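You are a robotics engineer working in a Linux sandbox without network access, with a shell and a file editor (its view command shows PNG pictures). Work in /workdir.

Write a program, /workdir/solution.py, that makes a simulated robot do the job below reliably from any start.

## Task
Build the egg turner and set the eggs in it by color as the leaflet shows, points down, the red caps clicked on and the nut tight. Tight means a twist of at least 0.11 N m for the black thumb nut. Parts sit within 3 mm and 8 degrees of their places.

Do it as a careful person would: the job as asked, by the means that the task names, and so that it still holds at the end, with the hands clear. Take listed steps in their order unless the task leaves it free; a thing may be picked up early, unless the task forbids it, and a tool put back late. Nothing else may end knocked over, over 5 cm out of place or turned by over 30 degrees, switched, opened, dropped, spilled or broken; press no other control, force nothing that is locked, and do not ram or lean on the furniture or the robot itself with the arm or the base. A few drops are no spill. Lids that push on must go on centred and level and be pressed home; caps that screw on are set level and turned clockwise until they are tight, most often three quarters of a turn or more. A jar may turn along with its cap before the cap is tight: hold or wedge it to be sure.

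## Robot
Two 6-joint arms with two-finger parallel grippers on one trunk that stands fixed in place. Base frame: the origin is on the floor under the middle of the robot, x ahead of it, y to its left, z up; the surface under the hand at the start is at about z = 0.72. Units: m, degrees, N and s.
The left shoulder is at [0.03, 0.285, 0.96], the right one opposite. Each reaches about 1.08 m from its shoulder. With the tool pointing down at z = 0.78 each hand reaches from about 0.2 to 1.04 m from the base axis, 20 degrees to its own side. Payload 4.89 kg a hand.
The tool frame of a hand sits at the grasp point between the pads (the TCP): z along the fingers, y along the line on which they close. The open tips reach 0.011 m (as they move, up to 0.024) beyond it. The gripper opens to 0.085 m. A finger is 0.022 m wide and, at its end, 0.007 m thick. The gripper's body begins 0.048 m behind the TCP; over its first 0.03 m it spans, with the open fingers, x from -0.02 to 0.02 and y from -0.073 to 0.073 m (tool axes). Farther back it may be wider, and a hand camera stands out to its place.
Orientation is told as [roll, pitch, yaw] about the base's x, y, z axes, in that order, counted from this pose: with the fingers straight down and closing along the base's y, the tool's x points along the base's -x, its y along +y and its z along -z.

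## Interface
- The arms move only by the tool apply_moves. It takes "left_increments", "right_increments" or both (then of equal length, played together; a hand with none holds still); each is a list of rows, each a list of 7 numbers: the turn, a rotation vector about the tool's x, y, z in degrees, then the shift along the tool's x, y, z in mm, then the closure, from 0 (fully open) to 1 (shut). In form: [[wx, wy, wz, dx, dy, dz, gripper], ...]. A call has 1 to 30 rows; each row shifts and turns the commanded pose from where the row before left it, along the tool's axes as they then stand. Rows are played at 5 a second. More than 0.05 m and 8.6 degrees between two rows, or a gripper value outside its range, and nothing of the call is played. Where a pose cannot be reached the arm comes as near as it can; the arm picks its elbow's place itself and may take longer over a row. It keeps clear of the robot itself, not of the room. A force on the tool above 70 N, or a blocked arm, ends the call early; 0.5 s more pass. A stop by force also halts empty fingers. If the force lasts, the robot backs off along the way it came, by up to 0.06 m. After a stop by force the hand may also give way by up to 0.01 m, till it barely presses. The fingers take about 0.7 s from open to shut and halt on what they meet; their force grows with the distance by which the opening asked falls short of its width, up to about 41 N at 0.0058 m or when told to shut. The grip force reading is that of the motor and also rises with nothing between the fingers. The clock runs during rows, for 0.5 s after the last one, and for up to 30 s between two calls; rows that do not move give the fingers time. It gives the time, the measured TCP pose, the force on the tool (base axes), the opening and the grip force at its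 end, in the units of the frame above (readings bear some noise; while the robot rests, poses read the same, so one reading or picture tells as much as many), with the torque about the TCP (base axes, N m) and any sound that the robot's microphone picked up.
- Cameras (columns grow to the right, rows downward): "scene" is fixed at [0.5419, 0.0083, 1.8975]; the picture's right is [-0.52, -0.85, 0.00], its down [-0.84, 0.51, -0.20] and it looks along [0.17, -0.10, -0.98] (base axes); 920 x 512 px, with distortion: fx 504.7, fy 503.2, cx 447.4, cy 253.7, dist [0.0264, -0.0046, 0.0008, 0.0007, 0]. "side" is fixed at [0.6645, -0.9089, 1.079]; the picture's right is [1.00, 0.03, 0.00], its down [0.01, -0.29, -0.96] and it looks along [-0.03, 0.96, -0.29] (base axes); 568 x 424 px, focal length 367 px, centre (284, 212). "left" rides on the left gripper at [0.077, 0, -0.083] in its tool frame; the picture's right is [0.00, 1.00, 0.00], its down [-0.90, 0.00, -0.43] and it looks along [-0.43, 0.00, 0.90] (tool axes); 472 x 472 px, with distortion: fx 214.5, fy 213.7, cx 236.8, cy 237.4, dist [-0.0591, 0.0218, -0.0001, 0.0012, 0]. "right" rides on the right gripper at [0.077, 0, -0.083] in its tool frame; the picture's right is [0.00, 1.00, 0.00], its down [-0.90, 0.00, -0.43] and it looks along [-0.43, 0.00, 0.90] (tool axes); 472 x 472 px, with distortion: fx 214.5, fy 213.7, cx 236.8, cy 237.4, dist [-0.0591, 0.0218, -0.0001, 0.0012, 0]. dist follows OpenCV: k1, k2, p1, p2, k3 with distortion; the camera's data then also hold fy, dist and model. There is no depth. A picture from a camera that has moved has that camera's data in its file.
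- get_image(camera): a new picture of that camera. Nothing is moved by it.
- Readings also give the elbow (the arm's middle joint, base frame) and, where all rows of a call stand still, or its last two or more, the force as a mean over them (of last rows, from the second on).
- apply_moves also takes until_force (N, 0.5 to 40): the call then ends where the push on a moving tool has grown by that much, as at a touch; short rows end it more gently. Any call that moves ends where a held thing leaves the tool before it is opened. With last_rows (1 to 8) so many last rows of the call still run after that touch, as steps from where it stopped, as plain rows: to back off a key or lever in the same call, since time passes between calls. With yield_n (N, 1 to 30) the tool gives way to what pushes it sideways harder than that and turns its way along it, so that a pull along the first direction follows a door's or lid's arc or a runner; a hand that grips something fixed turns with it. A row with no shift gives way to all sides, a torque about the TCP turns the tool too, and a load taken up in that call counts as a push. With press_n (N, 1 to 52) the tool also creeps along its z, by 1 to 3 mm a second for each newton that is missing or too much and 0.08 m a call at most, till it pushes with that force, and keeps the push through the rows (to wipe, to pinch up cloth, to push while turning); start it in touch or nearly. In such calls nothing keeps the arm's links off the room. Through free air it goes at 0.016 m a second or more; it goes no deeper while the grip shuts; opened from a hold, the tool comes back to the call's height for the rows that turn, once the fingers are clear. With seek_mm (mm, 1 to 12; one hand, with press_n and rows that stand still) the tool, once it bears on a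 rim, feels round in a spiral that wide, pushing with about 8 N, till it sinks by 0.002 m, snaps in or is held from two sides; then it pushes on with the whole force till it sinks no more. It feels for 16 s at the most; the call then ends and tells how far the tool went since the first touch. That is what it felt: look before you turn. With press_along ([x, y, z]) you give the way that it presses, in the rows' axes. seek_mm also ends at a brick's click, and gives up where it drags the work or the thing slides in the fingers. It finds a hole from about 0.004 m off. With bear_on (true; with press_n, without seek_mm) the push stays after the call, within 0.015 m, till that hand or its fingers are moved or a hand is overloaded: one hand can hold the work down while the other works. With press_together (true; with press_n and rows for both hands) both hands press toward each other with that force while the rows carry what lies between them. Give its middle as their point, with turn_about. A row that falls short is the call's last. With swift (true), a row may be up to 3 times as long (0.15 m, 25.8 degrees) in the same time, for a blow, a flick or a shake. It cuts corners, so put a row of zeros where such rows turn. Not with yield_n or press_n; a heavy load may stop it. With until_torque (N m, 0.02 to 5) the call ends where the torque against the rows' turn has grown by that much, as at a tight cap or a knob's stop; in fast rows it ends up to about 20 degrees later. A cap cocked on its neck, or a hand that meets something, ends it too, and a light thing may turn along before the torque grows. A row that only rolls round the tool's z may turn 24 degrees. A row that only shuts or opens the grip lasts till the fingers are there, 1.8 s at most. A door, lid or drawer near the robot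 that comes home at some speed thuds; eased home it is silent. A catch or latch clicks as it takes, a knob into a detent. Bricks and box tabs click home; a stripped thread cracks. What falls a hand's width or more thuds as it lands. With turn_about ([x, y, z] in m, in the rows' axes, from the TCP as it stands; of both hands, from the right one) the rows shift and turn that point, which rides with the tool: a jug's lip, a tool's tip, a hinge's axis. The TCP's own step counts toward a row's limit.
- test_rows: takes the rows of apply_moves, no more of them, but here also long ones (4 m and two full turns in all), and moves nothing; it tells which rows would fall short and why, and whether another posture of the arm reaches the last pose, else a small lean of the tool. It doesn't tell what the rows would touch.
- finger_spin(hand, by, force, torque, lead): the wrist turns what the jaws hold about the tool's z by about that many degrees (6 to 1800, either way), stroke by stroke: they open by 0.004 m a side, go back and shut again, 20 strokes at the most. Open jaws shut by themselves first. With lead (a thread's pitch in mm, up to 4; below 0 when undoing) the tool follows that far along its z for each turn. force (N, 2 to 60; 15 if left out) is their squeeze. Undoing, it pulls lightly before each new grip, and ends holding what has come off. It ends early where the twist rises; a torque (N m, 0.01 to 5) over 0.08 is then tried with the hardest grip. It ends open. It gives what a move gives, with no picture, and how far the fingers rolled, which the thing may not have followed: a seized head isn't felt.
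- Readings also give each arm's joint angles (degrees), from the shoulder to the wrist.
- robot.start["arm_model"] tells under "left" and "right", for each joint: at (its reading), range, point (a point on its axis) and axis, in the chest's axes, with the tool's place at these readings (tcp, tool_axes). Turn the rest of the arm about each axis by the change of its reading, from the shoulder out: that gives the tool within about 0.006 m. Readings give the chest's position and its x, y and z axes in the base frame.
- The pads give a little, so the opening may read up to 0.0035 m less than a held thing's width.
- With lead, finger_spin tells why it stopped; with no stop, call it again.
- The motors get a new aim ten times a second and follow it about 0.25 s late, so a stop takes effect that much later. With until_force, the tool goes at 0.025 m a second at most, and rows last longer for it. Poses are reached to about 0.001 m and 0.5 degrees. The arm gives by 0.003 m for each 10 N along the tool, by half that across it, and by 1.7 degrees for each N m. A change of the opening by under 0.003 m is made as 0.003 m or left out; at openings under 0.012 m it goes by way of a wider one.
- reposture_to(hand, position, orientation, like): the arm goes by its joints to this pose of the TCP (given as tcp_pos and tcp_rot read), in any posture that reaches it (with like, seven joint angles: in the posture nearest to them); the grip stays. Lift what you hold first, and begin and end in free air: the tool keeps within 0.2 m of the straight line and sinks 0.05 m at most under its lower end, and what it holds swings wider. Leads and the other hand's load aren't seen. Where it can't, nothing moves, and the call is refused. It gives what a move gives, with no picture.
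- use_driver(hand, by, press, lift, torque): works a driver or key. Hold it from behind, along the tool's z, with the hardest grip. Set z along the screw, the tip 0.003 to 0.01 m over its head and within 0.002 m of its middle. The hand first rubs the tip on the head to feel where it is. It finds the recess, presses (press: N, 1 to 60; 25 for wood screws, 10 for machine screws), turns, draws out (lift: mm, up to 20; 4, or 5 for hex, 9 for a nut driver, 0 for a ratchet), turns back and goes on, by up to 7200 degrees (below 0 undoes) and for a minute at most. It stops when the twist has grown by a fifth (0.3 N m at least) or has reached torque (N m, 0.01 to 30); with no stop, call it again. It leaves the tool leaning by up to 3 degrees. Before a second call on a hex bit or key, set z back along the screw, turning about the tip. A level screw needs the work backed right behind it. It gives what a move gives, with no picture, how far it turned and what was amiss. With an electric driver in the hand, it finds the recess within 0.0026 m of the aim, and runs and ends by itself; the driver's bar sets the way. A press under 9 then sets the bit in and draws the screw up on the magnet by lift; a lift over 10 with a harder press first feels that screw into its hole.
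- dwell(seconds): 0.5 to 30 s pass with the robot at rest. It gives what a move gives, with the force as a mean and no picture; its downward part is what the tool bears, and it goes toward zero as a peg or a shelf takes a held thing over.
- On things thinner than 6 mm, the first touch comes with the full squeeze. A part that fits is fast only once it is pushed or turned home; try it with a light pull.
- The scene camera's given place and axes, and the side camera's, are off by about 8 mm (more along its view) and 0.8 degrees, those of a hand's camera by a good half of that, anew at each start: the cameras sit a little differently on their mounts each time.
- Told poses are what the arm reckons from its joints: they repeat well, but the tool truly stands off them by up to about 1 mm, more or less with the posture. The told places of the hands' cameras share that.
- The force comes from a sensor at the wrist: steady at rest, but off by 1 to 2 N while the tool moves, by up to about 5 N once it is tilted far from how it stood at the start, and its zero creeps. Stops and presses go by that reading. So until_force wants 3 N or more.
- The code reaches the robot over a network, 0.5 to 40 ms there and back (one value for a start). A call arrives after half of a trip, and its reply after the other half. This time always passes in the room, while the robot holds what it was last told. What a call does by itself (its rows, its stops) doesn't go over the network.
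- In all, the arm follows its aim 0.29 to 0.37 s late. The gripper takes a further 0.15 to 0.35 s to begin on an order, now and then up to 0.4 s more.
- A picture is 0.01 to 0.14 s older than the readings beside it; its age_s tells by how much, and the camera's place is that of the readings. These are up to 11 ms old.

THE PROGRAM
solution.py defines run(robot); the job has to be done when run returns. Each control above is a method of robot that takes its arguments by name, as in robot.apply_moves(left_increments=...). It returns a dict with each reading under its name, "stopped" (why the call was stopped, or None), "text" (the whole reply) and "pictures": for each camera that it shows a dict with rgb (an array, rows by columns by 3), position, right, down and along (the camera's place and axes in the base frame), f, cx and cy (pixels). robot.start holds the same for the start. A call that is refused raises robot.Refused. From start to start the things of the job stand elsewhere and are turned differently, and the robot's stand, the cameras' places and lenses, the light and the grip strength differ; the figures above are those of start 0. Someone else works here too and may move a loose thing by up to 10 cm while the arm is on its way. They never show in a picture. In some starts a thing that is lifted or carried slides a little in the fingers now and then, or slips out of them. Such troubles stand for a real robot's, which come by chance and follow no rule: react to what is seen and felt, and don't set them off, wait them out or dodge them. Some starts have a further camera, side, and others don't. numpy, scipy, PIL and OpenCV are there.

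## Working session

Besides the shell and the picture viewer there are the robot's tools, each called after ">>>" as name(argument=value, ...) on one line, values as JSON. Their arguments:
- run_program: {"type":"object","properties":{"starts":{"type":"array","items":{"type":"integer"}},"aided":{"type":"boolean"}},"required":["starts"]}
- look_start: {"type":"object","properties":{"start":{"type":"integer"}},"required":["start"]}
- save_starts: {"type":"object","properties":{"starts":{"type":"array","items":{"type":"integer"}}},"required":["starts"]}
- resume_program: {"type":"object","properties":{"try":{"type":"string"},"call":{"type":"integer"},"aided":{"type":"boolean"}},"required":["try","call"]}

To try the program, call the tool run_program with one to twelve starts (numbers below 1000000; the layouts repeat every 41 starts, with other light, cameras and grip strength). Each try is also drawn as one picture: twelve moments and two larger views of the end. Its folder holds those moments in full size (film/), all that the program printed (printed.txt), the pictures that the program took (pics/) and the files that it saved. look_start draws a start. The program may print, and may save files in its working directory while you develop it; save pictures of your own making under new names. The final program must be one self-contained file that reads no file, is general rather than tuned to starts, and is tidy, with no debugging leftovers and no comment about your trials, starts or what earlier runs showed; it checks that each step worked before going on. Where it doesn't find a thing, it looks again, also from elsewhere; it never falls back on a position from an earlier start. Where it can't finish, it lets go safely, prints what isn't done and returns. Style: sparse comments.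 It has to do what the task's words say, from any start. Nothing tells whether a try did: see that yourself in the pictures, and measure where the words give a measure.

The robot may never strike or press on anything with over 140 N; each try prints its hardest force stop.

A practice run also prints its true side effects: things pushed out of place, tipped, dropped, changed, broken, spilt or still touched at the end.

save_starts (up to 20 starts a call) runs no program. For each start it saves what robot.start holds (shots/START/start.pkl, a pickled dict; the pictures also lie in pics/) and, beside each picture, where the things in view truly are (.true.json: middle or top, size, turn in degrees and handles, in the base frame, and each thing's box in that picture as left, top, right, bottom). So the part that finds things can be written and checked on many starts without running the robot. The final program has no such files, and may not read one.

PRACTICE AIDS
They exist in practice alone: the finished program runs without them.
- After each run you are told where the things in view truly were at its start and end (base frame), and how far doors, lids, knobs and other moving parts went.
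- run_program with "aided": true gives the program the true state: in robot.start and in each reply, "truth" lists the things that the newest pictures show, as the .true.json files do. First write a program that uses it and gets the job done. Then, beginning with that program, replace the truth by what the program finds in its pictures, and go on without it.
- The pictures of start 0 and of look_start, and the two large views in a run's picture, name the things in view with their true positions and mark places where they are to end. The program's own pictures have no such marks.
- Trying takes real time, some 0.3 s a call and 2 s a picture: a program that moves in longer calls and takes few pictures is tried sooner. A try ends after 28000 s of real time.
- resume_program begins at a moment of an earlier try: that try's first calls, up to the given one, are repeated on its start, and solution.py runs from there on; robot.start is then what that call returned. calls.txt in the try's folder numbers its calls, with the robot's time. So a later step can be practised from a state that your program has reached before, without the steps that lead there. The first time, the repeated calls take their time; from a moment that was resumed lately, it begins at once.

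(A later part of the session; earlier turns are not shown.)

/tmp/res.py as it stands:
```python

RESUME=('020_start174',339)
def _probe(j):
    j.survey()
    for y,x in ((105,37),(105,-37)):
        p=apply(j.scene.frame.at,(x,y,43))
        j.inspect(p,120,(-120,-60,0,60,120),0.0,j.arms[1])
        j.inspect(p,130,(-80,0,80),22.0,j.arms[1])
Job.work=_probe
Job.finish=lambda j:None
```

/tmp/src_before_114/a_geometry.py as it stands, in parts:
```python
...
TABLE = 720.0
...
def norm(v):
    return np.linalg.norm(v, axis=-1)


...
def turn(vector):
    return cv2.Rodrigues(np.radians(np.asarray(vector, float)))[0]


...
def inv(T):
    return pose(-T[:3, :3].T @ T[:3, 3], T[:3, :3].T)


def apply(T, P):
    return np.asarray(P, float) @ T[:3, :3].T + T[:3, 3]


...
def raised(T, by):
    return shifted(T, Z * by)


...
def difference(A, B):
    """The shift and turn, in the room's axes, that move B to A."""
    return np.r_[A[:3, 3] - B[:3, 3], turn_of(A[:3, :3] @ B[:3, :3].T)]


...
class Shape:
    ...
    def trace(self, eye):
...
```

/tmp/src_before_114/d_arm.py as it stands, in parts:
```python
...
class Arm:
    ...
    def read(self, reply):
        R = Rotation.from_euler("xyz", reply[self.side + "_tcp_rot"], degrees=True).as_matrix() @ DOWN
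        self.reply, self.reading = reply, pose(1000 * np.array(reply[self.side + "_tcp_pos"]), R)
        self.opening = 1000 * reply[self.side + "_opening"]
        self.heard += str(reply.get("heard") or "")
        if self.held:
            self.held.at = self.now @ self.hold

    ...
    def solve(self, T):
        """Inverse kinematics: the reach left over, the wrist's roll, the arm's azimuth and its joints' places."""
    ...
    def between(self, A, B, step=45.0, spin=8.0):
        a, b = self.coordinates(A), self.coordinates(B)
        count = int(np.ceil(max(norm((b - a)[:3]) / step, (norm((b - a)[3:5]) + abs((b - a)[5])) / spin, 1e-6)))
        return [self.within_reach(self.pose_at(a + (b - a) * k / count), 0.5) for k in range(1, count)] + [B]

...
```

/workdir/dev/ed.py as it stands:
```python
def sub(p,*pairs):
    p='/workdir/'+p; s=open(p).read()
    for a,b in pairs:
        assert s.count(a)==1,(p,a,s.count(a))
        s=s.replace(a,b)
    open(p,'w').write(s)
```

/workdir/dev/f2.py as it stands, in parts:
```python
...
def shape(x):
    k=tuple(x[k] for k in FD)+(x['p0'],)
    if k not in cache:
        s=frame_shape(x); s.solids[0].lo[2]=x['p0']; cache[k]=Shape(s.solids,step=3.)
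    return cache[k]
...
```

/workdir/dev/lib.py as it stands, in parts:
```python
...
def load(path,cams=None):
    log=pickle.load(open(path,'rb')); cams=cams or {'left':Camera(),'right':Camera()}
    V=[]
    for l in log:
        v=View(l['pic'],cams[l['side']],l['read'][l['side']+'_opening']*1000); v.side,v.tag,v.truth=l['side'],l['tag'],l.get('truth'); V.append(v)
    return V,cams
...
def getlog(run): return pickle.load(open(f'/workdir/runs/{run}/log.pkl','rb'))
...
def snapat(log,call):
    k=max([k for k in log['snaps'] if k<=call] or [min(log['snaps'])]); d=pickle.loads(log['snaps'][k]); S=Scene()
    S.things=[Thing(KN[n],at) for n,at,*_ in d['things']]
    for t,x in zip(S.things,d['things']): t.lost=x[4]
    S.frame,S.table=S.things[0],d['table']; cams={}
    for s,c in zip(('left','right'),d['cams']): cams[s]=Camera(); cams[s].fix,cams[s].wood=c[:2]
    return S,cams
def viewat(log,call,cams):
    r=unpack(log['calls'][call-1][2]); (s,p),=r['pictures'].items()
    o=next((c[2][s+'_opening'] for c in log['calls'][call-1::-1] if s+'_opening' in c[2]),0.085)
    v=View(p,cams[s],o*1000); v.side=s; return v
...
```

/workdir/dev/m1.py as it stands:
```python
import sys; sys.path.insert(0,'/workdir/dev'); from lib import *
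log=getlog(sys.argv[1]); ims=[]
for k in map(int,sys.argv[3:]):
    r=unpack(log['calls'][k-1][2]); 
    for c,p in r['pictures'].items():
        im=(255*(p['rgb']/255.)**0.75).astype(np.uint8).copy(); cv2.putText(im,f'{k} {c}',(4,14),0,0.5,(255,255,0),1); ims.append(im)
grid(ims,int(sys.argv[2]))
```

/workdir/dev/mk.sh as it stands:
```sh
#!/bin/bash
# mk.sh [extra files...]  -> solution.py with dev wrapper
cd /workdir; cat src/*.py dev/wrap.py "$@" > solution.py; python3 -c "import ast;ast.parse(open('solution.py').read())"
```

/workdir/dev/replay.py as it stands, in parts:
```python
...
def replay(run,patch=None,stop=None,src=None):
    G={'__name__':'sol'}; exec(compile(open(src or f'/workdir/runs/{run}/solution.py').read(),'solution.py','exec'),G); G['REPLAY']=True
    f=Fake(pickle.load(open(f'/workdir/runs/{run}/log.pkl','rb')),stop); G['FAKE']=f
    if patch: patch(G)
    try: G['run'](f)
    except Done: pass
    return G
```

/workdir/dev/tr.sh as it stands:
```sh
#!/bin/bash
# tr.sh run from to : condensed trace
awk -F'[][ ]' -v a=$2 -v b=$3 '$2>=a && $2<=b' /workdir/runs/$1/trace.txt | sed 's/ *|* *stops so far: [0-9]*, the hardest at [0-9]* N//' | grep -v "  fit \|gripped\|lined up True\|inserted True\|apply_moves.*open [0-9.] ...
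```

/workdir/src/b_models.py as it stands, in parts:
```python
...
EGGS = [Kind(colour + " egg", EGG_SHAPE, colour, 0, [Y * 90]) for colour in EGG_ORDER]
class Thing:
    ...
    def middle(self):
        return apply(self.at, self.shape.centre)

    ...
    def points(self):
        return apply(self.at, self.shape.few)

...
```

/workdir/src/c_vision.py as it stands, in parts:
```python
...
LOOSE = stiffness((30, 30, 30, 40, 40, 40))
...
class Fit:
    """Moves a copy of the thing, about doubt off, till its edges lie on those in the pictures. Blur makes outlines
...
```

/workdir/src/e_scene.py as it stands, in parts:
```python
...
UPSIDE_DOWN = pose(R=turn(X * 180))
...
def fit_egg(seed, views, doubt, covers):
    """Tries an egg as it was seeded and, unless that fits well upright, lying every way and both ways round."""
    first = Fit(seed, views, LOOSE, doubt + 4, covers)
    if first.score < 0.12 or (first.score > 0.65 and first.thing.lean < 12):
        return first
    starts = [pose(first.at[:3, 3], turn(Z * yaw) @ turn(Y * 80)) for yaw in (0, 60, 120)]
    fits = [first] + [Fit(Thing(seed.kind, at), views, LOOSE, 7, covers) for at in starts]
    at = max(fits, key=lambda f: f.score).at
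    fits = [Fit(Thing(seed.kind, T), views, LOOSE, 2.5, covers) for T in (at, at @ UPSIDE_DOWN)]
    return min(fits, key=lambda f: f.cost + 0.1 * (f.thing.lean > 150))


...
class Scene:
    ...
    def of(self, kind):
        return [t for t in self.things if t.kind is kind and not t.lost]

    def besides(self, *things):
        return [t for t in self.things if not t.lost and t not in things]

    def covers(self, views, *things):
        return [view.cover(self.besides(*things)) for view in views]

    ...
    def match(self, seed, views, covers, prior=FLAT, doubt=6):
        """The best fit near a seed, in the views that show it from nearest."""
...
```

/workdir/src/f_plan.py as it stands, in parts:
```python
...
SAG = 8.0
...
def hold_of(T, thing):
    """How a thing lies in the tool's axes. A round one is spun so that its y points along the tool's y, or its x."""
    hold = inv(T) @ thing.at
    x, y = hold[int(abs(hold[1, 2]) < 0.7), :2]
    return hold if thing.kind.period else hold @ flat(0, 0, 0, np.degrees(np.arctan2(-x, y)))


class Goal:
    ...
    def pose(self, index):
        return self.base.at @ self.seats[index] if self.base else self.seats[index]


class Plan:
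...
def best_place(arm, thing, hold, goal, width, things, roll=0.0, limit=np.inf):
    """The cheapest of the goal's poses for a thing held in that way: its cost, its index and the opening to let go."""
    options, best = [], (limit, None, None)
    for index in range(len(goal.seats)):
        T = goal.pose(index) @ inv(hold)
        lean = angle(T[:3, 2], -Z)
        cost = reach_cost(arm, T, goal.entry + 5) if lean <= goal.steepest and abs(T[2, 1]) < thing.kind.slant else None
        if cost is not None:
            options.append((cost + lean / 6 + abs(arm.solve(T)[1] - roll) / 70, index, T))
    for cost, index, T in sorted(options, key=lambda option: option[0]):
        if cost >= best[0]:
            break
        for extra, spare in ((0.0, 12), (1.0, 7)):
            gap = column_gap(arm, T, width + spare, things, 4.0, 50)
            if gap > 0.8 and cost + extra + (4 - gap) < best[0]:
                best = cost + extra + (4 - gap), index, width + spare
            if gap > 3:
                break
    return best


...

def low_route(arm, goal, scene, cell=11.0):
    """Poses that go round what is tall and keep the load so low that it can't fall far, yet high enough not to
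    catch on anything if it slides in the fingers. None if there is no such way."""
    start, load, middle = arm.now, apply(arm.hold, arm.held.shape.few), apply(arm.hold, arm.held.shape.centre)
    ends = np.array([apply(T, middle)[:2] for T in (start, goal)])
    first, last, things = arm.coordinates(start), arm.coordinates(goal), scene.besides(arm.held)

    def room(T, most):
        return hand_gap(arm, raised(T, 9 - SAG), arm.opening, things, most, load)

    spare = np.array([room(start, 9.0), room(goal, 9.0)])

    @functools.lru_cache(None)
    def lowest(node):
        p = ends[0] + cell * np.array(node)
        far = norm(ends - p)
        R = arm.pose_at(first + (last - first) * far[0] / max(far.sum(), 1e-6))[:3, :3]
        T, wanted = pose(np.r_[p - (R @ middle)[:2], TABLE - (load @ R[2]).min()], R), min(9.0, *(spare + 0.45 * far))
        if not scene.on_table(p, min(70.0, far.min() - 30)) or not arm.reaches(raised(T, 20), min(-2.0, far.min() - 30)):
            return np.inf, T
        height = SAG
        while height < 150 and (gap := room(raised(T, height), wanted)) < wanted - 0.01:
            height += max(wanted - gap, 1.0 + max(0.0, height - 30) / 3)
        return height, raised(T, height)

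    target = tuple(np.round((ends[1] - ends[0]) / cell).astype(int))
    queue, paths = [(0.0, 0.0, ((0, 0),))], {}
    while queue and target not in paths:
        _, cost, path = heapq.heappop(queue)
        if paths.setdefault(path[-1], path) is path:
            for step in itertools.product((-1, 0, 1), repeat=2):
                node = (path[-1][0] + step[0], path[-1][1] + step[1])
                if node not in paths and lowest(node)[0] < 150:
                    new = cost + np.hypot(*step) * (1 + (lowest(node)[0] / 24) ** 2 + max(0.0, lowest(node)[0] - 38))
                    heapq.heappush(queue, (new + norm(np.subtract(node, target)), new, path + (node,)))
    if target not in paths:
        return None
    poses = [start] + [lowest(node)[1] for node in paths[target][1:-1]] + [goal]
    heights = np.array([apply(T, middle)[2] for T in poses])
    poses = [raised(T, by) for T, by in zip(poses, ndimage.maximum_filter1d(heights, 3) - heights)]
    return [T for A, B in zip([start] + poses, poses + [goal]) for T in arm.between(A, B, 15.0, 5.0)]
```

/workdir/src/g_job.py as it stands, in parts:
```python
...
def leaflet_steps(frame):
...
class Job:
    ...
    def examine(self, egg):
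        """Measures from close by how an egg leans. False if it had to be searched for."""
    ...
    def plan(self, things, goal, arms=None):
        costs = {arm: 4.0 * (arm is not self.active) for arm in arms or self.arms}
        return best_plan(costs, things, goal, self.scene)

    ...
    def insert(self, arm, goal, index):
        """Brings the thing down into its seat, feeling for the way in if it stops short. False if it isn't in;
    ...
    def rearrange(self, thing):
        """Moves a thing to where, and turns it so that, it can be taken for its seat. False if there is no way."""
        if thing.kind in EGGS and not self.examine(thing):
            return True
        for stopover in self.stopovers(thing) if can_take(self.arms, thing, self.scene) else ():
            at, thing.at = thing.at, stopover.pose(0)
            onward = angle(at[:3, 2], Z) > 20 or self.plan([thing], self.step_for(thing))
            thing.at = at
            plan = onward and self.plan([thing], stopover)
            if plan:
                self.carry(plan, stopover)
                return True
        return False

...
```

View /tmp/a.png

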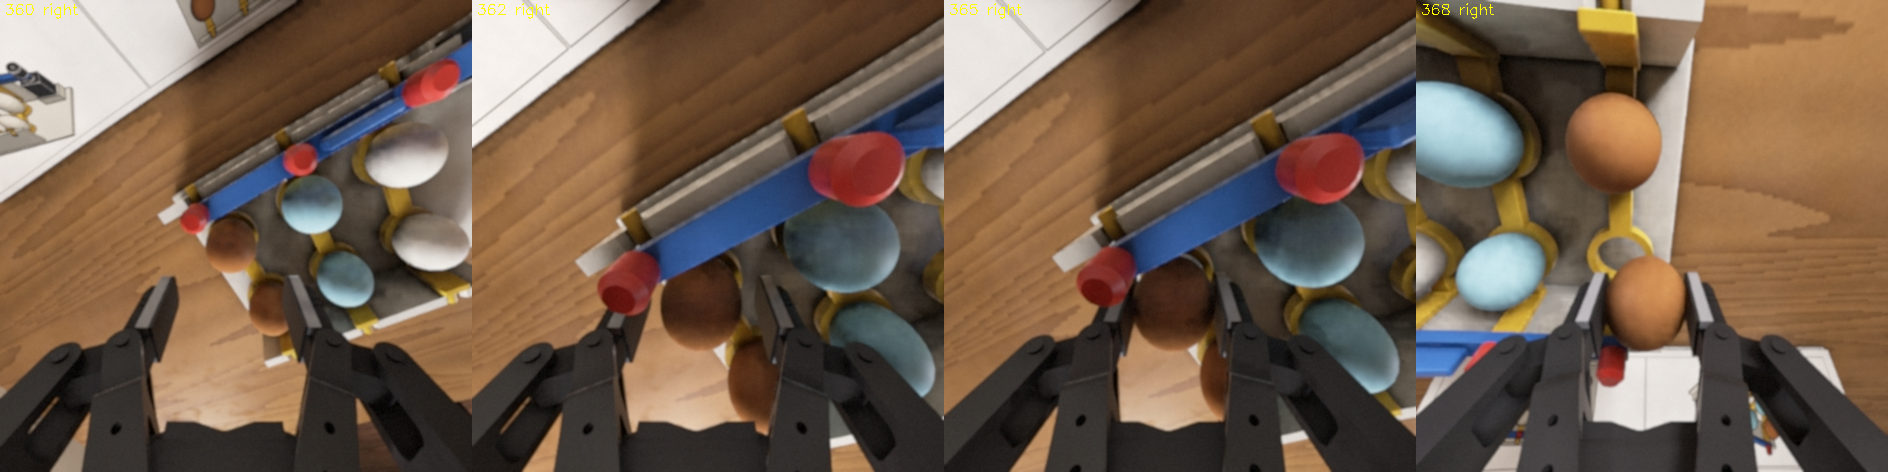

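```bash
cd /workdir; python3 - <<'E'
import json,glob
for f in sorted(glob.glob('shots/1037/*/*.true.json')+glob.glob('shots/1037/*.true.json'))[:1]+glob.glob('shots/1037/*/*scene*.true.json'):
    d=json.load(open(f)); print(f)
    for t in (d if isinstance(d,list) else d.get('things',d)):
        if 'egg' in t['name']: print({k:v for k,v in t.items() if k!='box'})
E
grep -n "add .*egg\|REARR" runs/026_start1037/trace.txt; python3 dev/m1.py 026_start1037 4 267 269 274 276 278 280 282 285
```

```text
shots/1037/pics/000_left.true.json
{'name': 'yellow egg cradle', 'centre': [0.783, 0.31, 0.752], 'size': [0.046, 0.188, 0.064], 'yaw': -84.0, 'tilt': 0, 'foot_top_z': [0.72, 0.784]}
{'name': 'yellow egg cradle', 'centre': [0.598, 0.395, 0.752], 'size': [0.046, 0.188, 0.064], 'yaw': -93.0, 'tilt': 0, 'foot_top_z': [0.72, 0.784]}
{'name': 'yellow egg cradle', 'centre': [0.586, 0.486, 0.752], 'size': [0.046, 0.188, 0.064], 'yaw': -96.0, 'tilt': 0, 'foot_top_z': [0.72, 0.784]}
{'name': 'brown setting egg', 'centre': [0.703, -0.195, 0.758], 'size': [0.043, 0.043, 0.057], 'yaw': -90.0, 'tilt': 0, 'foot_top_z': [0.73, 0.787]}
{'name': 'brown setting egg', 'centre': [0.677, -0.35, 0.748], 'size': [0.043, 0.043, 0.057], 'yaw': -90.0, 'tilt': 0, 'foot_top_z': [0.72, 0.777]}
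{'name': 'blue setting egg', 'centre': [0.628, -0.12, 0.758], 'size': [0.043, 0.043, 0.057], 'yaw': -90.0, 'tilt': 0, 'foot_top_z': [0.73, 0.787]}
{'name': 'blue setting egg', 'centre': [0.776, -0.29, 0.748], 'size': [0.043, 0.043, 0.057], 'yaw': -107.0, 'tilt': 0, 'foot_top_z': [0.72, 0.777]}
{'name': 'white setting egg', 'centre': [0.703, -0.12, 0.758], 'size': [0.043, 0.043, 0.057], 'yaw': -90.0, 'tilt': 0, 'foot_top_z': [0.73, 0.787]}
{'name': 'white setting egg', 'centre': [0.51, -0.108, 0.748], 'size': [0.043, 0.043, 0.057], 'yaw': 76.0, 'tilt': 0, 'foot_top_z': [0.72, 0.777]}
{'name': 'egg turner frame', 'centre': [0.69, 0.1, 0.751], 'size': [0.284, 0.188, 0.063], 'yaw': -90.0, 'tilt': 0, 'foot_top_z': [0.72, 0.783]}
shots/1037/pics/000_scene.true.json
{'name': 'yellow egg cradle', 'centre': [0.783, 0.31, 0.752], 'size': [0.046, 0.188, 0.064], 'yaw': -84.0, 'tilt': 0, 'foot_top_z': [0.72, 0.784]}
{'name': 'yellow egg cradle', 'centre': [0.598, 0.395, 0.752], 'size': [0.046, 0.188, 0.064], 'yaw': -93.0, 'tilt': 0, 'foot_top_z': [0.72, 0.784]}
{'name': 'yellow egg cradle', 'centre': [0.586, 0.486, 0.752], 'size': [0.046, 0.188, 0.064], 'yaw': -96.0, 'tilt': 0, 'foot_top_z': [0.72, 0.784]}
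{'name': 'brown setting egg', 'centre': [0.703, -0.195, 0.758], 'size': [0.043, 0.043, 0.057], 'yaw': -90.0, 'tilt': 0, 'foot_top_z': [0.73, 0.787]}
{'name': 'brown setting egg', 'centre': [0.677, -0.35, 0.748], 'size': [0.043, 0.043, 0.057], 'yaw': -90.0, 'tilt': 0, 'foot_top_z': [0.72, 0.777]}
{'name': 'blue setting egg', 'centre': [0.628, -0.12, 0.758], 'size': [0.043, 0.043, 0.057], 'yaw': -90.0, 'tilt': 0, 'foot_top_z': [0.73, 0.787]}
{'name': 'blue setting egg', 'centre': [0.776, -0.29, 0.748], 'size': [0.043, 0.043, 0.057], 'yaw': -107.0, 'tilt': 0, 'foot_top_z': [0.72, 0.777]}
{'name': 'white setting egg', 'centre': [0.703, -0.12, 0.758], 'size': [0.043, 0.043, 0.057], 'yaw': -90.0, 'tilt': 0, 'foot_top_z': [0.73, 0.787]}
{'name': 'white setting egg', 'centre': [0.51, -0.108, 0.748], 'size': [0.043, 0.043, 0.057], 'yaw': 76.0, 'tilt': 0, 'foot_top_z': [0.72, 0.777]}
{'name': 'egg turner frame', 'centre': [0.69, 0.1, 0.751], 'size': [0.284, 0.188, 0.063], 'yaw': -90.0, 'tilt': 0, 'foot_top_z': [0.72, 0.783]}
1:[20 38.7]   add egg board [ 665.34 -195.5   731.41] lean 0 yaw 90
10:[20 38.7]   add white egg [ 510.47 -107.89  747.95] lean 3 yaw 2
11:[20 38.7]   add white egg [ 702.56 -119.97  758.09] lean 1 yaw -1
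12:[20 38.7]   add blue egg [ 627.49 -120.07  758.11] lean 1 yaw -0
13:[20 38.7]   add blue egg [ 776.08 -289.23  748.03] lean 4 yaw -1
14:[20 38.7]   add brown egg [ 702.5  -194.81  758.45] lean 2 yaw -0
15:[20 38.7]   add brown egg [ 677.46 -349.72  748.42] lean 2 yaw -2
228:[278 716.6]   add white egg [ 516.48 -177.57  743.72] lean 2 yaw 0
```

View /tmp/a.png

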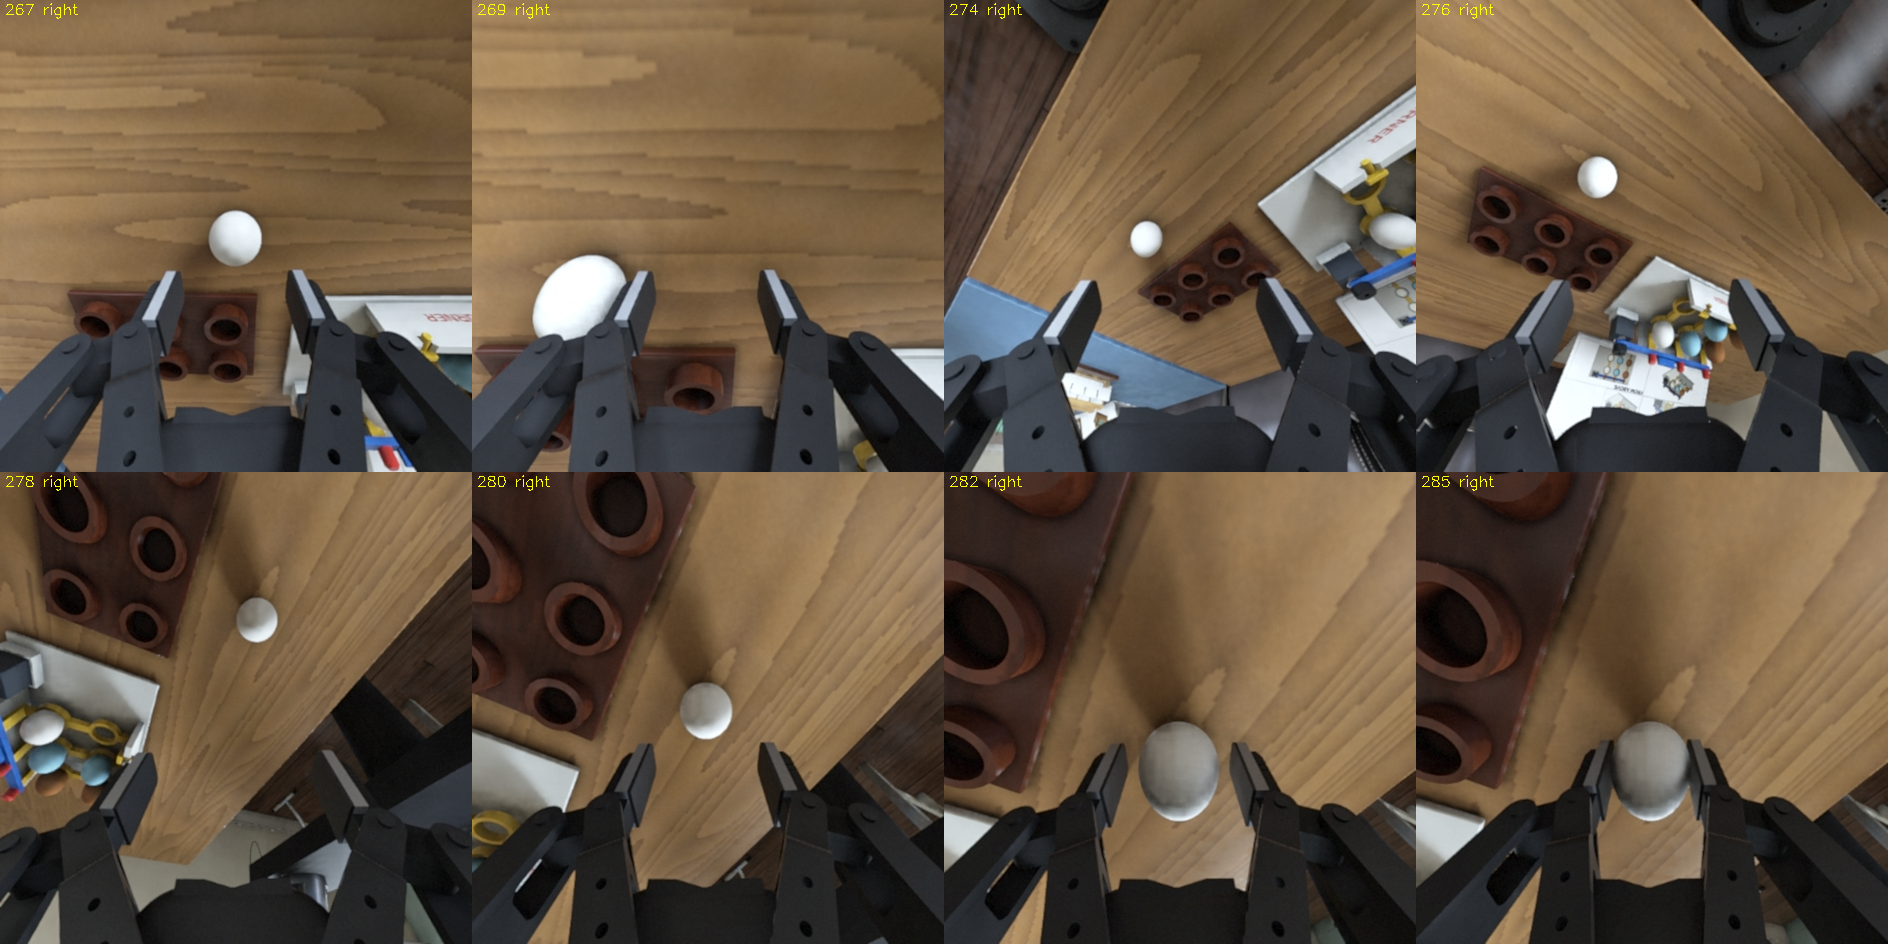

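```bash
cd /workdir; cp -r src /tmp/src_026; cat > /tmp/e.py <<'E'
import sys; sys.path.insert(0,'dev')
from ed import sub
sub('src/e_scene.py',
('''    """Tries an egg as it was seeded and, unless that fits well upright, lying every way and both ways round."""
    first = Fit(seed, views, LOOSE, doubt + 4, covers)
    if first.score < 0.12 or (first.score > 0.65 and first.thing.lean < 12):
        return first
    starts = [pose(first.at[:3, 3], turn(Z * yaw) @ turn(Y * 80)) for yaw in (0, 60, 120)]
    fits = [first] + [Fit(Thing(seed.kind, at), views, LOOSE, 7, covers) for at in starts]
    at = max(fits, key=lambda f: f.score).at
    fits = [Fit(Thing(seed.kind, T), views, LOOSE, 2.5, covers) for T in (at, at @ UPSIDE_DOWN)]
    return min(fits, key=lambda f: f.cost + 0.1 * (f.thing.lean > 150))
''','''    """Tries an egg as it was seeded and, unless that fits well upright, lying every way; then both ways round."""
    first = Fit(seed, views, LOOSE, doubt + 4, covers)
    if first.score < 0.12:
        return first
    yaws = () if first.score > 0.65 and first.thing.lean < 12 else (0, 60, 120)
    starts = [pose(first.at[:3, 3], turn(Z * yaw) @ turn(Y * 80)) for yaw in yaws]
    at = max([first] + [Fit(Thing(seed.kind, T), views, LOOSE, 7, covers) for T in starts], key=lambda f: f.score).at
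    fits = [Fit(Thing(seed.kind, T), views, LOOSE, 2.5, covers) for T in (at, at @ pose(3 * Z) @ UPSIDE_DOWN)]
    sunk = {fit: max(0.0, TABLE - 1.5 - fit.thing.points[:, 2].min()) for fit in fits}
    return min(fits, key=lambda fit: fit.cost + 0.1 * (fit.thing.lean > 150) + 0.05 * sunk[fit])
'''))
sub('src/g_job.py',
('''        if thing.kind in EGGS and not self.examine(thing):
            return True
''','''        leaned = thing.lean > 20
        if thing.kind in EGGS and (not self.examine(thing) or (leaned and thing.lean < 20)):
            return True
'''))
sub('src/f_plan.py',
('''    spare = np.array([room(start, 9.0), room(goal, 9.0)])

''','''    spare = np.array([room(start, 9.0), room(goal, 9.0)])

    def lift(T, far, height):
        """How far a pose, that far from either end, has to go up to be clear."""
        wanted = min(9.0, *(spare + 0.45 * far))
        while height < 150 and (gap := room(raised(T, height), wanted)) < wanted - 0.01:
            height += max(wanted - gap, 1.0 + max(0.0, height - 30) / 3)
        return height

    def joined_up(poses):
        return [T for A, B in zip([start] + poses, poses + [goal]) for T in arm.between(A, B, 15.0, 5.0)]

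'''),
('''        T, wanted = pose(np.r_[p - (R @ middle)[:2], TABLE - (load @ R[2]).min()], R), min(9.0, *(spare + 0.45 * far))
''','''        T = pose(np.r_[p - (R @ middle)[:2], TABLE - (load @ R[2]).min()], R)
'''),
('''        height = SAG
        while height < 150 and (gap := room(raised(T, height), wanted)) < wanted - 0.01:
            height += max(wanted - gap, 1.0 + max(0.0, height - 30) / 3)
        return height, raised(T, height)
''','''        height = lift(T, far, SAG)
        return height, raised(T, height)
'''),
('''    poses = [start] + [lowest(node)[1] for node in paths[target][1:-1]] + [goal]
    heights = np.array([apply(T, middle)[2] for T in poses])
    poses = [raised(T, by) for T, by in zip(poses, ndimage.maximum_filter1d(heights, 3) - heights)]
    return [T for A, B in zip([start] + poses, poses + [goal]) for T in arm.between(A, B, 15.0, 5.0)]
''','''    poses = [start] + joined_up([lowest(node)[1] for node in paths[target][1:-1]])
    heights, needs = [], []
    for T in poses:
        turns = np.array([norm(difference(T, end)[3:]) for end in (start, goal)])
        heights.append(apply(T, middle)[2])
        needs.append(heights[-1] + lift(T, np.maximum(norm(ends - apply(T, middle)[:2]), 0.6 * turns), 0.0))
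    return joined_up([raised(T, by) for T, by in zip(poses, ndimage.maximum_filter1d(needs, 3) - heights)])
'''))
E
python3 /tmp/e.py; cat dev/p4.py; cat dev/p3.py | head -40
```

```text
# low_route dry run for eggs, motor and nut: p4.py "[layouts]"
import sys; _a=sys.argv; __name__='x'; exec(open('/workdir/dev/p1.py').read())
def dry(job,plan,goal):
    arm,thing=plan.arm,plan.thing; hold=hold_of(plan.grasp,thing); S=job.scene
    _,i,o=best_place(arm,thing,hold,goal,plan.pinch.width,S.besides(thing),arm.solve(plan.grasp)[1]); s=''
    if carried_low(thing):
        arm.reading=raised(plan.grasp,4); arm.held,arm.hold,arm.opening=thing,hold,plan.pinch.width; t=time.time()
        P=low_route(arm,raised(goal.pose(i),goal.entry+(SAG if thing.kind in EGGS else 15))@inv(hold),S); t=time.time()-t; arm.held=None
        if P is None: s='NONE'
        else:
            load=apply(hold,thing.shape.few); h=np.array([apply(T,load)[:,2].min()-TABLE for T in P])
            fine=[T for A,B in zip(P,P[1:]) for T in arm.between(A,B,3.0)]
            fine=[T for T in fine if norm((T-P[0])[:2,3])>4]
            g=[gap_to(apply(raised(T,-7),load),S.besides(thing),9.) for T in fine]
            s=f'(h{h.max():.0f} hi{(h>40).sum()} g{min(g):.1f})'
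    thing.at=goal.pose(i); thing.base=goal.base; T=thing.at@inv(hold); arm.reading=raised(T,55); job.active=arm
    return arm.side[0].upper()+s
for n in eval(_a[1]):
    job,ok=layout(n); S=job.scene; job.steps=leaflet_steps(S.frame); pre=[]
    for step in job.steps:
        for k in range(2):
            L=[t for t in S.of(step.kind) if t.kind in EGGS and t.lean>20]
            if L: pre.append(rearr(job,L[0],step) or 'FAIL')
    out=[dostep(job,step) for step in job.steps]
    print(n,*pre,'|',out[3],*out[8:],'FAIL' if 'FAIL' in ''.join(out) else '',flush=True)
# low_route dry run: p2.py "[layouts]"
import sys; _a=sys.argv; __name__='x'; exec(open('/workdir/dev/p1.py').read())
IM=[]
def dry(job,plan,goal):
    arm,thing=plan.arm,plan.thing; hold=hold_of(plan.grasp,thing); S=job.scene
    _,i,o=best_place(arm,thing,hold,goal,plan.pinch.width,S.besides(thing),arm.solve(plan.grasp)[1]); s=''
    if thing.kind in (MOTOR,NUT):
        arm.reading=raised(plan.grasp,4); arm.held,arm.hold,arm.opening=thing,hold,plan.pinch.width; t=time.time()
        P=low_route(arm,raised(goal.pose(i),goal.entry+15)@inv(hold),S); t=time.time()-t; arm.held=None
        if P is None: s='NONE'
        else:
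            load=apply(hold,thing.shape.few); h=np.array([apply(T,load)[:,2].min()-TABLE for T in P])
            fine=[T for A,B in zip(P,P[1:]) for T in arm.between(A,B,3.0)]
            g=[hand_gap(arm,T,arm.opening,S.besides(thing),9.,load) for T in fine[2:]]
            s=f'(n{len(P)} h{h.max():.0f} hi{(h>38).sum()} g{min(g):.1f} {t:.0f}s)'
            im=np.full((400,400,3),255,np.uint8); px=lambda Q:np.c_[200-(Q[:,1]-S.frame.at[1,3]+100)/2.2,200-(Q[:,0]-S.frame.at[0,3]+30)/2.2].astype(int)
            for x in S.besides(thing):
                for p in px(apply(x.at,x.shape.points[::2])): cv2.circle(im,tuple(map(int,p)),0,(120,120,120))
            for p,k in zip(px(np.array([(T@hold)[:3,3] for T in P])),h): cv2.circle(im,tuple(map(int,p)),2,(0,160,0) if k<15 else (0,0,255) if k<38 else (255,0,0),-1)
            IM.append(im)
    thing.at=goal.pose(i); thing.base=goal.base; T=thing.at@inv(hold); arm.reading=raised(T,55); job.active=arm
    return arm.side[0].upper()+s
for n in eval(_a[1]):
    job,ok=layout(n); S=job.scene; job.steps=leaflet_steps(S.frame); pre=[]
    for step in job.steps:
        for k in range(2):
            L=[t for t in S.of(step.kind) if t.kind in EGGS and t.lean>20]
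            if L: pre.append(rearr(job,L[0],step) or 'FAIL')
    out=[dostep(job,step) for step in job.steps[:9]]
    print(n,*pre,'|',out[3],out[8],'FAIL' if 'FAIL' in ''.join(out) else '',flush=True)
if len(_a)>2: grid(IM[:15],5)
```

```bash
cd /workdir; cat > /tmp/x.py <<'E'
import sys; sys.path.insert(0,'/workdir/dev'); from replay import *
new=open('/workdir/src/f_plan.py').read()
def patch(G):
    old=G['low_route']
    def lr(arm,goal,scene):
        P=old(arm,goal,scene)
        H=dict(G); exec(new[new.index('def low_route'):],H); Q=H['low_route'](arm,goal,scene)
        load=G['apply'](arm.hold,arm.held.shape.few); out=[]
        for R in (P,Q):
            if R is None: out.append('None'); continue
            fine=[T for A,B in zip(R,R[1:]) for T in arm.between(A,B,3.0,1.5)]
            g=[G['hand_gap'](arm,T,arm.opening,scene.besides(arm.held),9.,load) for T in fine[3:]]
            h=[G['apply'](T,load)[:,2].min()-720 for T in R]
            out.append(f'n{len(R)} gap {min(g):.1f} h {max(h):.0f} mean {np.mean(h):.0f}')
        print(G['FAKE'].k,arm.held.kind.name,*out,sep=' | ',flush=True)
        return P
    G['low_route']=lr
replay(sys.argv[1],patch)
E
(python3 /tmp/x.py 026_start1019 > /tmp/o1.txt 2>&1 &) ; timeout 560 python3 dev/p4.py "[0,4,17,19,30]"; sleep 100; cat /tmp/o1.txt
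```

```text
0 | R(h37 hi0 g1.0) R(h99 hi9 g8.4) R(h39 hi0 g1.0) R(h39 hi0 g3.7) R(h37 hi0 g1.0) R(h38 hi0 g1.0) R(h37 hi0 g1.0) R(h37 hi0 g1.0) 
4 L(h33 hi0 g1.7)> R(h37 hi0 g1.4)> | R(h37 hi0 g1.0) R(h99 hi11 g1.0) R(h39 hi0 g1.0) R(h37 hi0 g1.8) R(h38 hi0 g1.0) R(h38 hi0 g1.0) R(h37 hi0 g1.0) R(h37 hi0 g1.0) 
17 | R(h37 hi0 g1.0) R(h99 hi10 g1.0) L(h37 hi0 g1.7) R(h38 hi0 g1.0) L(h38 hi0 g1.0) R(h39 hi0 g1.0) R(h39 hi0 g1.0) R(h37 hi0 g1.0) 
19 R(h36 hi0 g2.2)> R(h32 hi0 g3.6)> | R(h37 hi0 g1.0) R(h112 hi13 g1.0) L(h38 hi0 g3.2) L(h39 hi0 g1.0) L(h39 hi0 g1.0) R(h39 hi0 g1.0) R(h37 hi0 g1.0) R(h37 hi0 g1.0) 
30 | L(h37 hi0 g1.0) R(h99 hi12 g5.3) R(h39 hi0 g1.3) R(h39 hi0 g1.3) R(h37 hi0 g1.0) R(h44 hi3 g1.0) R(h37 hi0 g1.0) R(h37 hi0 g1.6) 
cradle 3: the cradle slipped out
113 | motor | n28 gap 8.0 h 37 mean 15 | n28 gap 8.0 h 37 mean 15
thumb nut: the thumb nut lies badly in the hand
202 | thumb nut | n68 gap 8.0 h 20 mean 11 | n69 gap 8.0 h 20 mean 11
206 | thumb nut | n4 gap 9.0 h 20 mean 19 | n4 gap 9.0 h 20 mean 19
231 | thumb nut | n42 gap 8.0 h 100 mean 29 | n43 gap 8.0 h 100 mean 29
260 | brown egg | n65 gap 8.0 h 38 mean 24 | n66 gap 8.0 h 38 mean 23
276 | brown egg | n69 gap 8.1 h 39 mean 12 | n70 gap 8.1 h 39 mean 12
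292 | blue egg | n35 gap 8.0 h 39 mean 27 | n36 gap 8.0 h 39 mean 27
307 | blue egg | n53 gap 7.3 h 38 mean 28 | n51 gap 8.0 h 38 mean 27
322 | white egg | n42 gap 8.0 h 37 mean 16 | n42 gap 8.0 h 37 mean 16
337 | white egg | n27 gap 8.0 h 37 mean 25 | n26 gap 8.0 h 37 mean 24
365 | brown egg | n34 gap -4.7 h 37 mean 37 | n36 gap 2.9 h 82 mean 64
back brown egg: the frame seems to have moved
368 | brown egg | n70 gap 8.0 h 38 mean 15 | n71 gap 8.1 h 38 mean 16
393 | brown egg | n74 gap 7.8 h 38 mean 15 | n74 gap 8.5 h 38 mean 14
the egg turner is built and loaded
```

```bash
cd /workdir; cat > /tmp/e.py <<'E'
import sys; sys.path.insert(0,'dev')
from ed import sub
sub('src/f_plan.py',
('''    options, best = [], (limit, None, None)
''','''    options, best = [], (limit, None, None)
    free_roll = 70 if norm((thing.middle - goal.pose(0)[:3, 3])[:2]) > 40 else 12
'''),
('''abs(arm.solve(T)[1] - roll) / 70, index, T))''','''abs(arm.solve(T)[1] - roll) / free_roll, index, T))'''))
E
python3 /tmp/e.py; cat > /tmp/x.py <<'E'
import sys; sys.path.insert(0,'/workdir/dev'); from lib import *
import re
# 1019 regrasp plan
log=getlog('026_start1019'); S,cams=snapat(log,358)
class R: start=log['start']
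job=Job(R); job.scene=S; job.steps=leaflet_steps(S.frame); job.active=job.arms[1]
job.active.read(log['calls'][356][2])
step=job.steps[9]; egg=min(S.of(step.kind),key=lambda t:norm(t.middle-step.pose(0)[:3,3])); print(egg.lean)
p=job.plan([egg],step); hold=hold_of(p.grasp,egg); c,i,o=best_place(p.arm,egg,hold,step,43,S.besides(egg),p.arm.solve(p.grasp)[1])
print(p.cost,p.arm.solve(p.grasp)[1],p.arm.solve(step.pose(i)@inv(hold))[1])
# way round in search/review/examine views
def margin(egg,S,V):
    cov=S.covers(V,egg); f=Fit(egg,V,LOOSE,4,cov); fs=[Fit(Thing(egg.kind,T),V,LOOSE,2.5,cov) for T in (f.at,f.at@pose(3*Z)@UPSIDE_DOWN)]
    g=S.match(egg,V,cov,doubt=4)
    return round(fs[1].cost-fs[0].cost,2), round(g.thing.lean,1)
log=getlog('026_start1037'); S,cams=snapat(log,278); egg=[t for t in S.things if t.kind is EGGS[0] and t.middle[1]<-100][0]
print('search',margin(egg,S,[viewat(log,c,cams) for c in (274,276,278)]))
for path in sorted(glob.glob('runs/02*/log.pkl')):
    run=path.split('/')[1]; tr=open(f'runs/{run}/trace.txt').read()
    rv=re.findall(r'\[(\d+) [\d.]+\] === REVIEW',tr)
    if not rv: continue
    log=getlog(run); pics=[k+1 for k,c in enumerate(log['calls']) if c[0]=='get_image']
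    c=int(rv[0]); end=int(re.findall(r'\[(\d+) [\d.]+\]    cradle 1 ',tr)[0]); S,cams=snapat(log,c); P=[k for k in pics if c<k<=end]
    out=[]
    for j in range(3,len(P)-3,4):
        V=[viewat(log,k,cams) for k in P[j:j+4]]; spot=np.mean([v.tool[:3,3] for v in V],0)
        egg=min([t for t in S.things if t.kind in EGGS],key=lambda t:norm((t.middle-spot)[:2])); out.append((egg.kind.name[:2],*margin(egg,S,V)))
    if out: print(run,*out,flush=True)
E
timeout 570 python3 /tmp/x.py
```

```text
7.6673176157606315
4.525947673623136 117.242351611125 118.40365881390578
search (np.float64(-0.15), np.float64(179.1))
026_start1014 ('wh', np.float64(0.31), np.float64(10.4))
026_start1019 ('br', np.float64(0.18), np.float64(7.4))
026_start1037 ('wh', np.float64(-0.2), np.float64(177.8))
026_start1064 ('br', np.float64(0.11), np.float64(4.1))
026_start1074 ('br', np.float64(0.06), np.float64(2.6))
```

```bash
cd /workdir; echo "RESUME=('026_start1037',293)" > /tmp/res.py; dev/mk.sh /tmp/res.py; sed -n '290,296p' runs/026_start1037/calls.txt | cut -c1-150
```

```text
290 749.5 s apply_moves
291 750.7 s apply_moves
292 752.0 s apply_moves
293 752.0 s get_image
294 754.7 s apply_moves
295 754.8 s get_image
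296 758.5 s apply_moves
```

>>> resume_program(try="026_start1037", call=293, aided=true)

```text
start 1037: the program ran to its end; ended at 927 s after 83 calls; force stops 0; side effects: none; picture: runs/027_start1037/film.png
truly, at the start (base frame, m): yellow egg cradle middle [0.783, 0.31, 0.752], turned -84.0 degrees; yellow egg cradle middle [0.598, 0.395, 0.752], turned -93.0 degrees; yellow egg cradle middle [0.586, 0.486, 0.752], turned -96.0 degrees; turner motor middle [0.495, -0.352, 0.758], turned 165.0 degrees; blue link bar middle [0.626, 0.601, 0.731], turned -7.0 degrees; brown setting egg middle [0.703, -0.195, 0.758], turned -90.0 degrees; brown setting egg middle [0.677, -0.35, 0.748], turned -90.0 degrees; blue setting egg middle [0.628, -0.12, 0.758], turned -90.0 degrees; blue setting egg middle [0.776, -0.29, 0.748], turned -107.0 degrees; white setting egg middle [0.703, -0.12, 0.758], turned -90.0 degrees; white setting egg middle [0.51, -0.108, 0.748], turned 76.0 degrees; red pin cap middle [0.834, -0.024, 0.728], turned -13.0 degrees; red pin cap middle [0.806, -0.109, 0.728], turned -31.0 degrees; red pin cap middle [0.795, -0.172, 0.728], turned -77.0 degrees; black thumb nut middle [0.841, -0.336, 0.727], turned 138.0 degrees; egg turner frame middle [0.69, 0.1, 0.751], turned -90.0 degrees
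truly, at the end (base frame, m): yellow egg cradle middle [0.69, 0.065, 0.772], turned -90.0 degrees; yellow egg cradle middle [0.69, 0.135, 0.772], turned -90.0 degrees; yellow egg cradle middle [0.69, 0.205, 0.772], turned -90.0 degrees; turner motor middle [0.766, -0.006, 0.766], turned -90.0 degrees; blue link bar middle [0.765, 0.099, 0.797], turned -89.0 degrees; brown setting egg middle [0.726, 0.205, 0.763], turned -75.0 degrees; brown setting egg middle [0.653, 0.205, 0.763], turned -45.0 degrees; blue setting egg middle [0.727, 0.135, 0.763], turned -60.0 degrees; blue setting egg middle [0.653, 0.135, 0.763], turned -77.0 degrees; white setting egg middle [0.727, 0.065, 0.763], turned -75.0 degrees; white setting egg middle [0.653, 0.065, 0.763], turned 111.0 degrees; red pin cap middle [0.765, 0.065, 0.802], turned 15.0 degrees; red pin cap middle [0.765, 0.135, 0.802], turned -16.0 degrees; red pin cap middle [0.765, 0.205, 0.802], turned -65.0 degrees; black thumb nut middle [0.766, -0.006, 0.801], turned 150.0 degrees; long white divider middle [0.72, -0.759, 0.75], turned 0.0 degrees
the egg turner is built and loaded
```

```bash
cd /workdir; dev/tr.sh 027_start1037 0 100
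```

```text
[0 752.0] === REVIEW
[14 773.0]    cradle 1 True cradle [  0.3  -35.25  20.01] lean [-0.1   0.07] yaw 0.1
[14 773.0]    cradle 2 True cradle [ 0.06 34.84 20.06] lean [-0.12  0.14] yaw -0.1
[14 773.0]    cradle 3 True cradle [  0.64 105.09  19.96] lean [-0.13  0.19] yaw -0.1
[14 773.0]    motor True motor [  75.29 -105.31    7.98] lean [ 0.01 -0.1 ] yaw -90.2
[14 773.0]    link bar True link bar [74.48  0.67 65.95] lean [-0.38  0.04] yaw 90.0
[14 773.0]    cap 1 True cap [ 75.21 -34.77  73.62] lean [0.58 1.17]
[14 773.0]    cap 2 True cap [74.24 35.2  73.5 ] lean [0.47 0.92]
[14 773.0]    cap 3 True cap [ 74.16 105.33  73.39] lean [0.01 0.12]
[14 773.0]    thumb nut True thumb nut [  75.15 -105.32   73.27] lean [-0.06  1.84]
[14 773.0]    back brown egg True brown egg [ 36.27 105.11  42.78] lean [ 0.37 -5.35]
[14 773.0]    front brown egg True brown egg [-37.03 105.    41.45] lean [-2.93  1.1 ]
[14 773.0]    back blue egg True blue egg [36.7  34.84 42.92] lean [-0.35 -1.49]
[14 773.0]    front blue egg True blue egg [-37.2   34.85  42.96] lean [-1.4  -1.81]
[14 773.0]    back white egg True white egg [ 37.66 -34.72  43.15] lean [-0.4  -0.01]
[14 773.0]    front white egg False None
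[14 773.0] === ATTEMPT front white egg
[14 773.0] == REARRANGE white egg [654.15  65.4  765.14] lean 178
[25 820.4]  pick left cost 50.1 at [659.53  45.3  777.7 ] lean 60 roll -24 thing lean 178
[37 846.1]  lowered to 1.1 white egg [ -58.67 -227.08   41.55] lean [51.88 29.78]
[40 848.6]  put white egg [ -58.5  -227.17   40.6 ] lean [51.89 29.73]
[40 848.6] === ATTEMPT front white egg
[40 848.6] == REARRANGE white egg [ 631.83 -126.73  760.59] lean 60
[50 866.6]  pick left cost 11.2 at [ 632.5  -127.89  773.4 ] lean 18 roll -23 thing lean 65
[59 881.9]  lowered to 2.4 white egg [ -61.55 -222.12   40.11] lean [-0.15  0.17]
[62 884.4]  put white egg [ -60.87 -222.48   37.75] lean [-0.11 -0.  ]
[62 884.4] === ATTEMPT front white egg
[64 887.0]  pick left cost 0.7 at [ 628.29 -120.48  770.91] lean 0 roll -26 thing lean 3
[73 907.3]  lowered to -0.3 white egg [-36.64 -35.47  42.34] lean [ 0.08 -0.05]
[76 909.8]  put white egg [-36.48 -35.32  42.57] lean [-0.07 -0.19]
[76 909.8] === REVIEW
[82 921.2]    cradle 1 True cradle [  0.3  -35.25  20.01] lean [-0.1   0.07] yaw 0.1
[82 921.2]    cradle 2 True cradle [ 0.06 34.84 20.06] lean [-0.12  0.14] yaw -0.1
[82 921.2]    cradle 3 True cradle [  0.64 105.09  19.96] lean [-0.13  0.19] yaw -0.1
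[82 921.2]    motor True motor [  75.29 -105.31    7.98] lean [ 0.01 -0.1 ] yaw -90.2
[82 921.2]    link bar True link bar [74.48  0.67 65.95] lean [-0.38  0.04] yaw 90.0
[82 921.2]    cap 1 True cap [ 74.23 -34.73  73.72] lean [1.11 1.3 ]
[82 921.2]    cap 2 True cap [73.89 35.06 73.68] lean [0.95 0.85]
[82 921.2]    cap 3 True cap [ 73.81 105.01  73.62] lean [0.55 0.26]
[82 921.2]    thumb nut True thumb nut [  74.62 -105.15   73.17] lean [0.82 1.44]
[82 921.2]    back brown egg True brown egg [ 35.8  104.58  42.7 ] lean [-3.37 -1.83]
[82 921.2]    front brown egg True brown egg [-37.97 104.65  42.83] lean [-0.72  2.03]
[82 921.2]    back blue egg True blue egg [36.16 34.63 43.03] lean [-0.82 -0.71]
[82 921.2]    front blue egg True blue egg [-37.57  34.79  43.09] lean [-1.32 -0.68]
[82 921.2]    back white egg True white egg [ 36.74 -35.01  43.03] lean [-0.17 -1.34]
[82 921.2]    front white egg True white egg [-37.12 -35.12  43.1 ] lean [-0.31 -1.25]
[83 926.9] END cpu 46
```

View /workdir/runs/027_start1037/film.png

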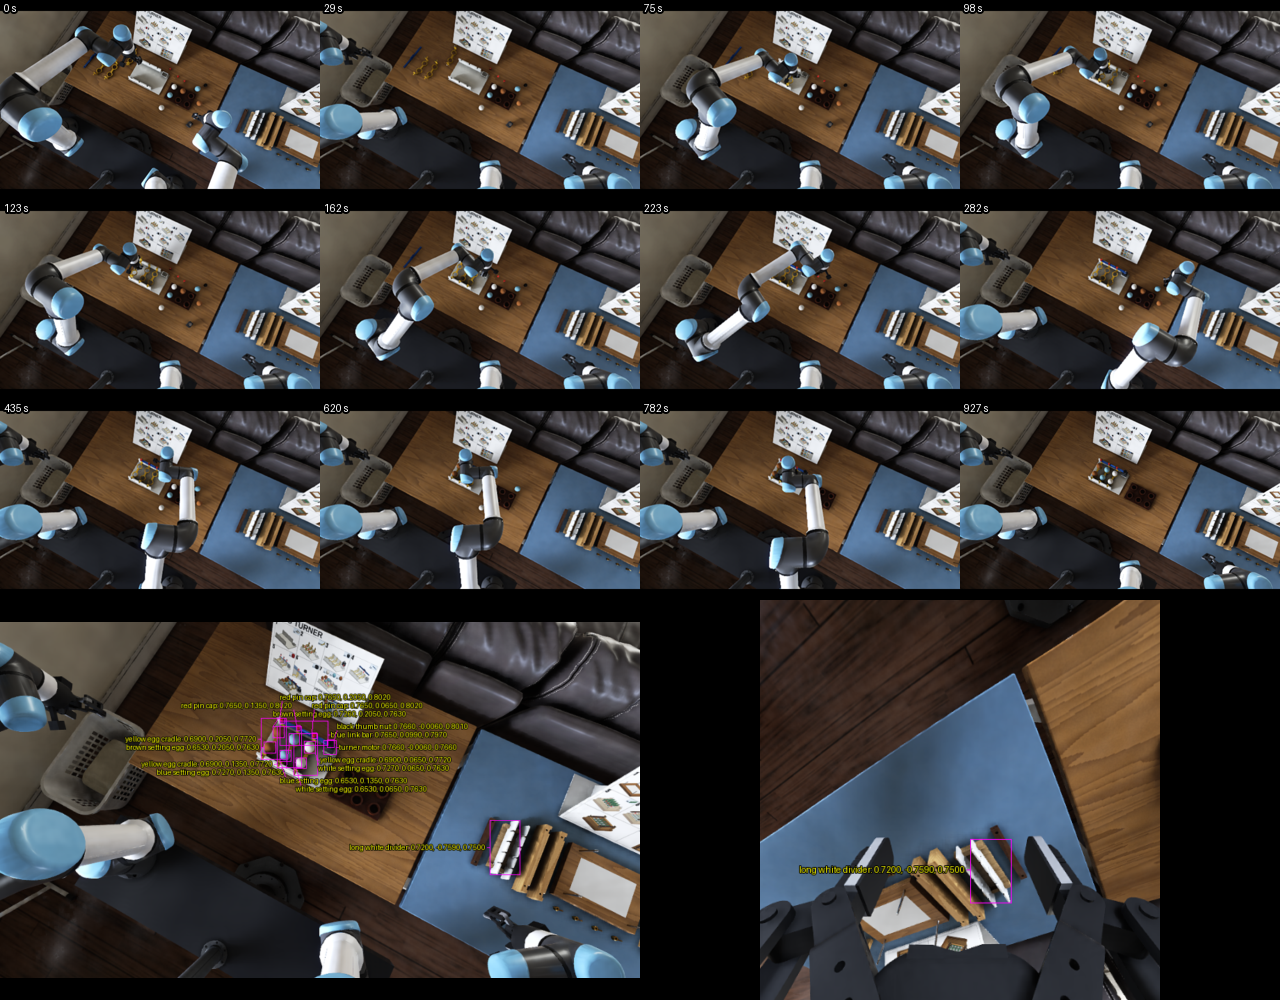

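```bash
cd /workdir; echo "RESUME=('026_start1037',265)" > /tmp/res.py; dev/mk.sh /tmp/res.py
```

```text
(no output)
```

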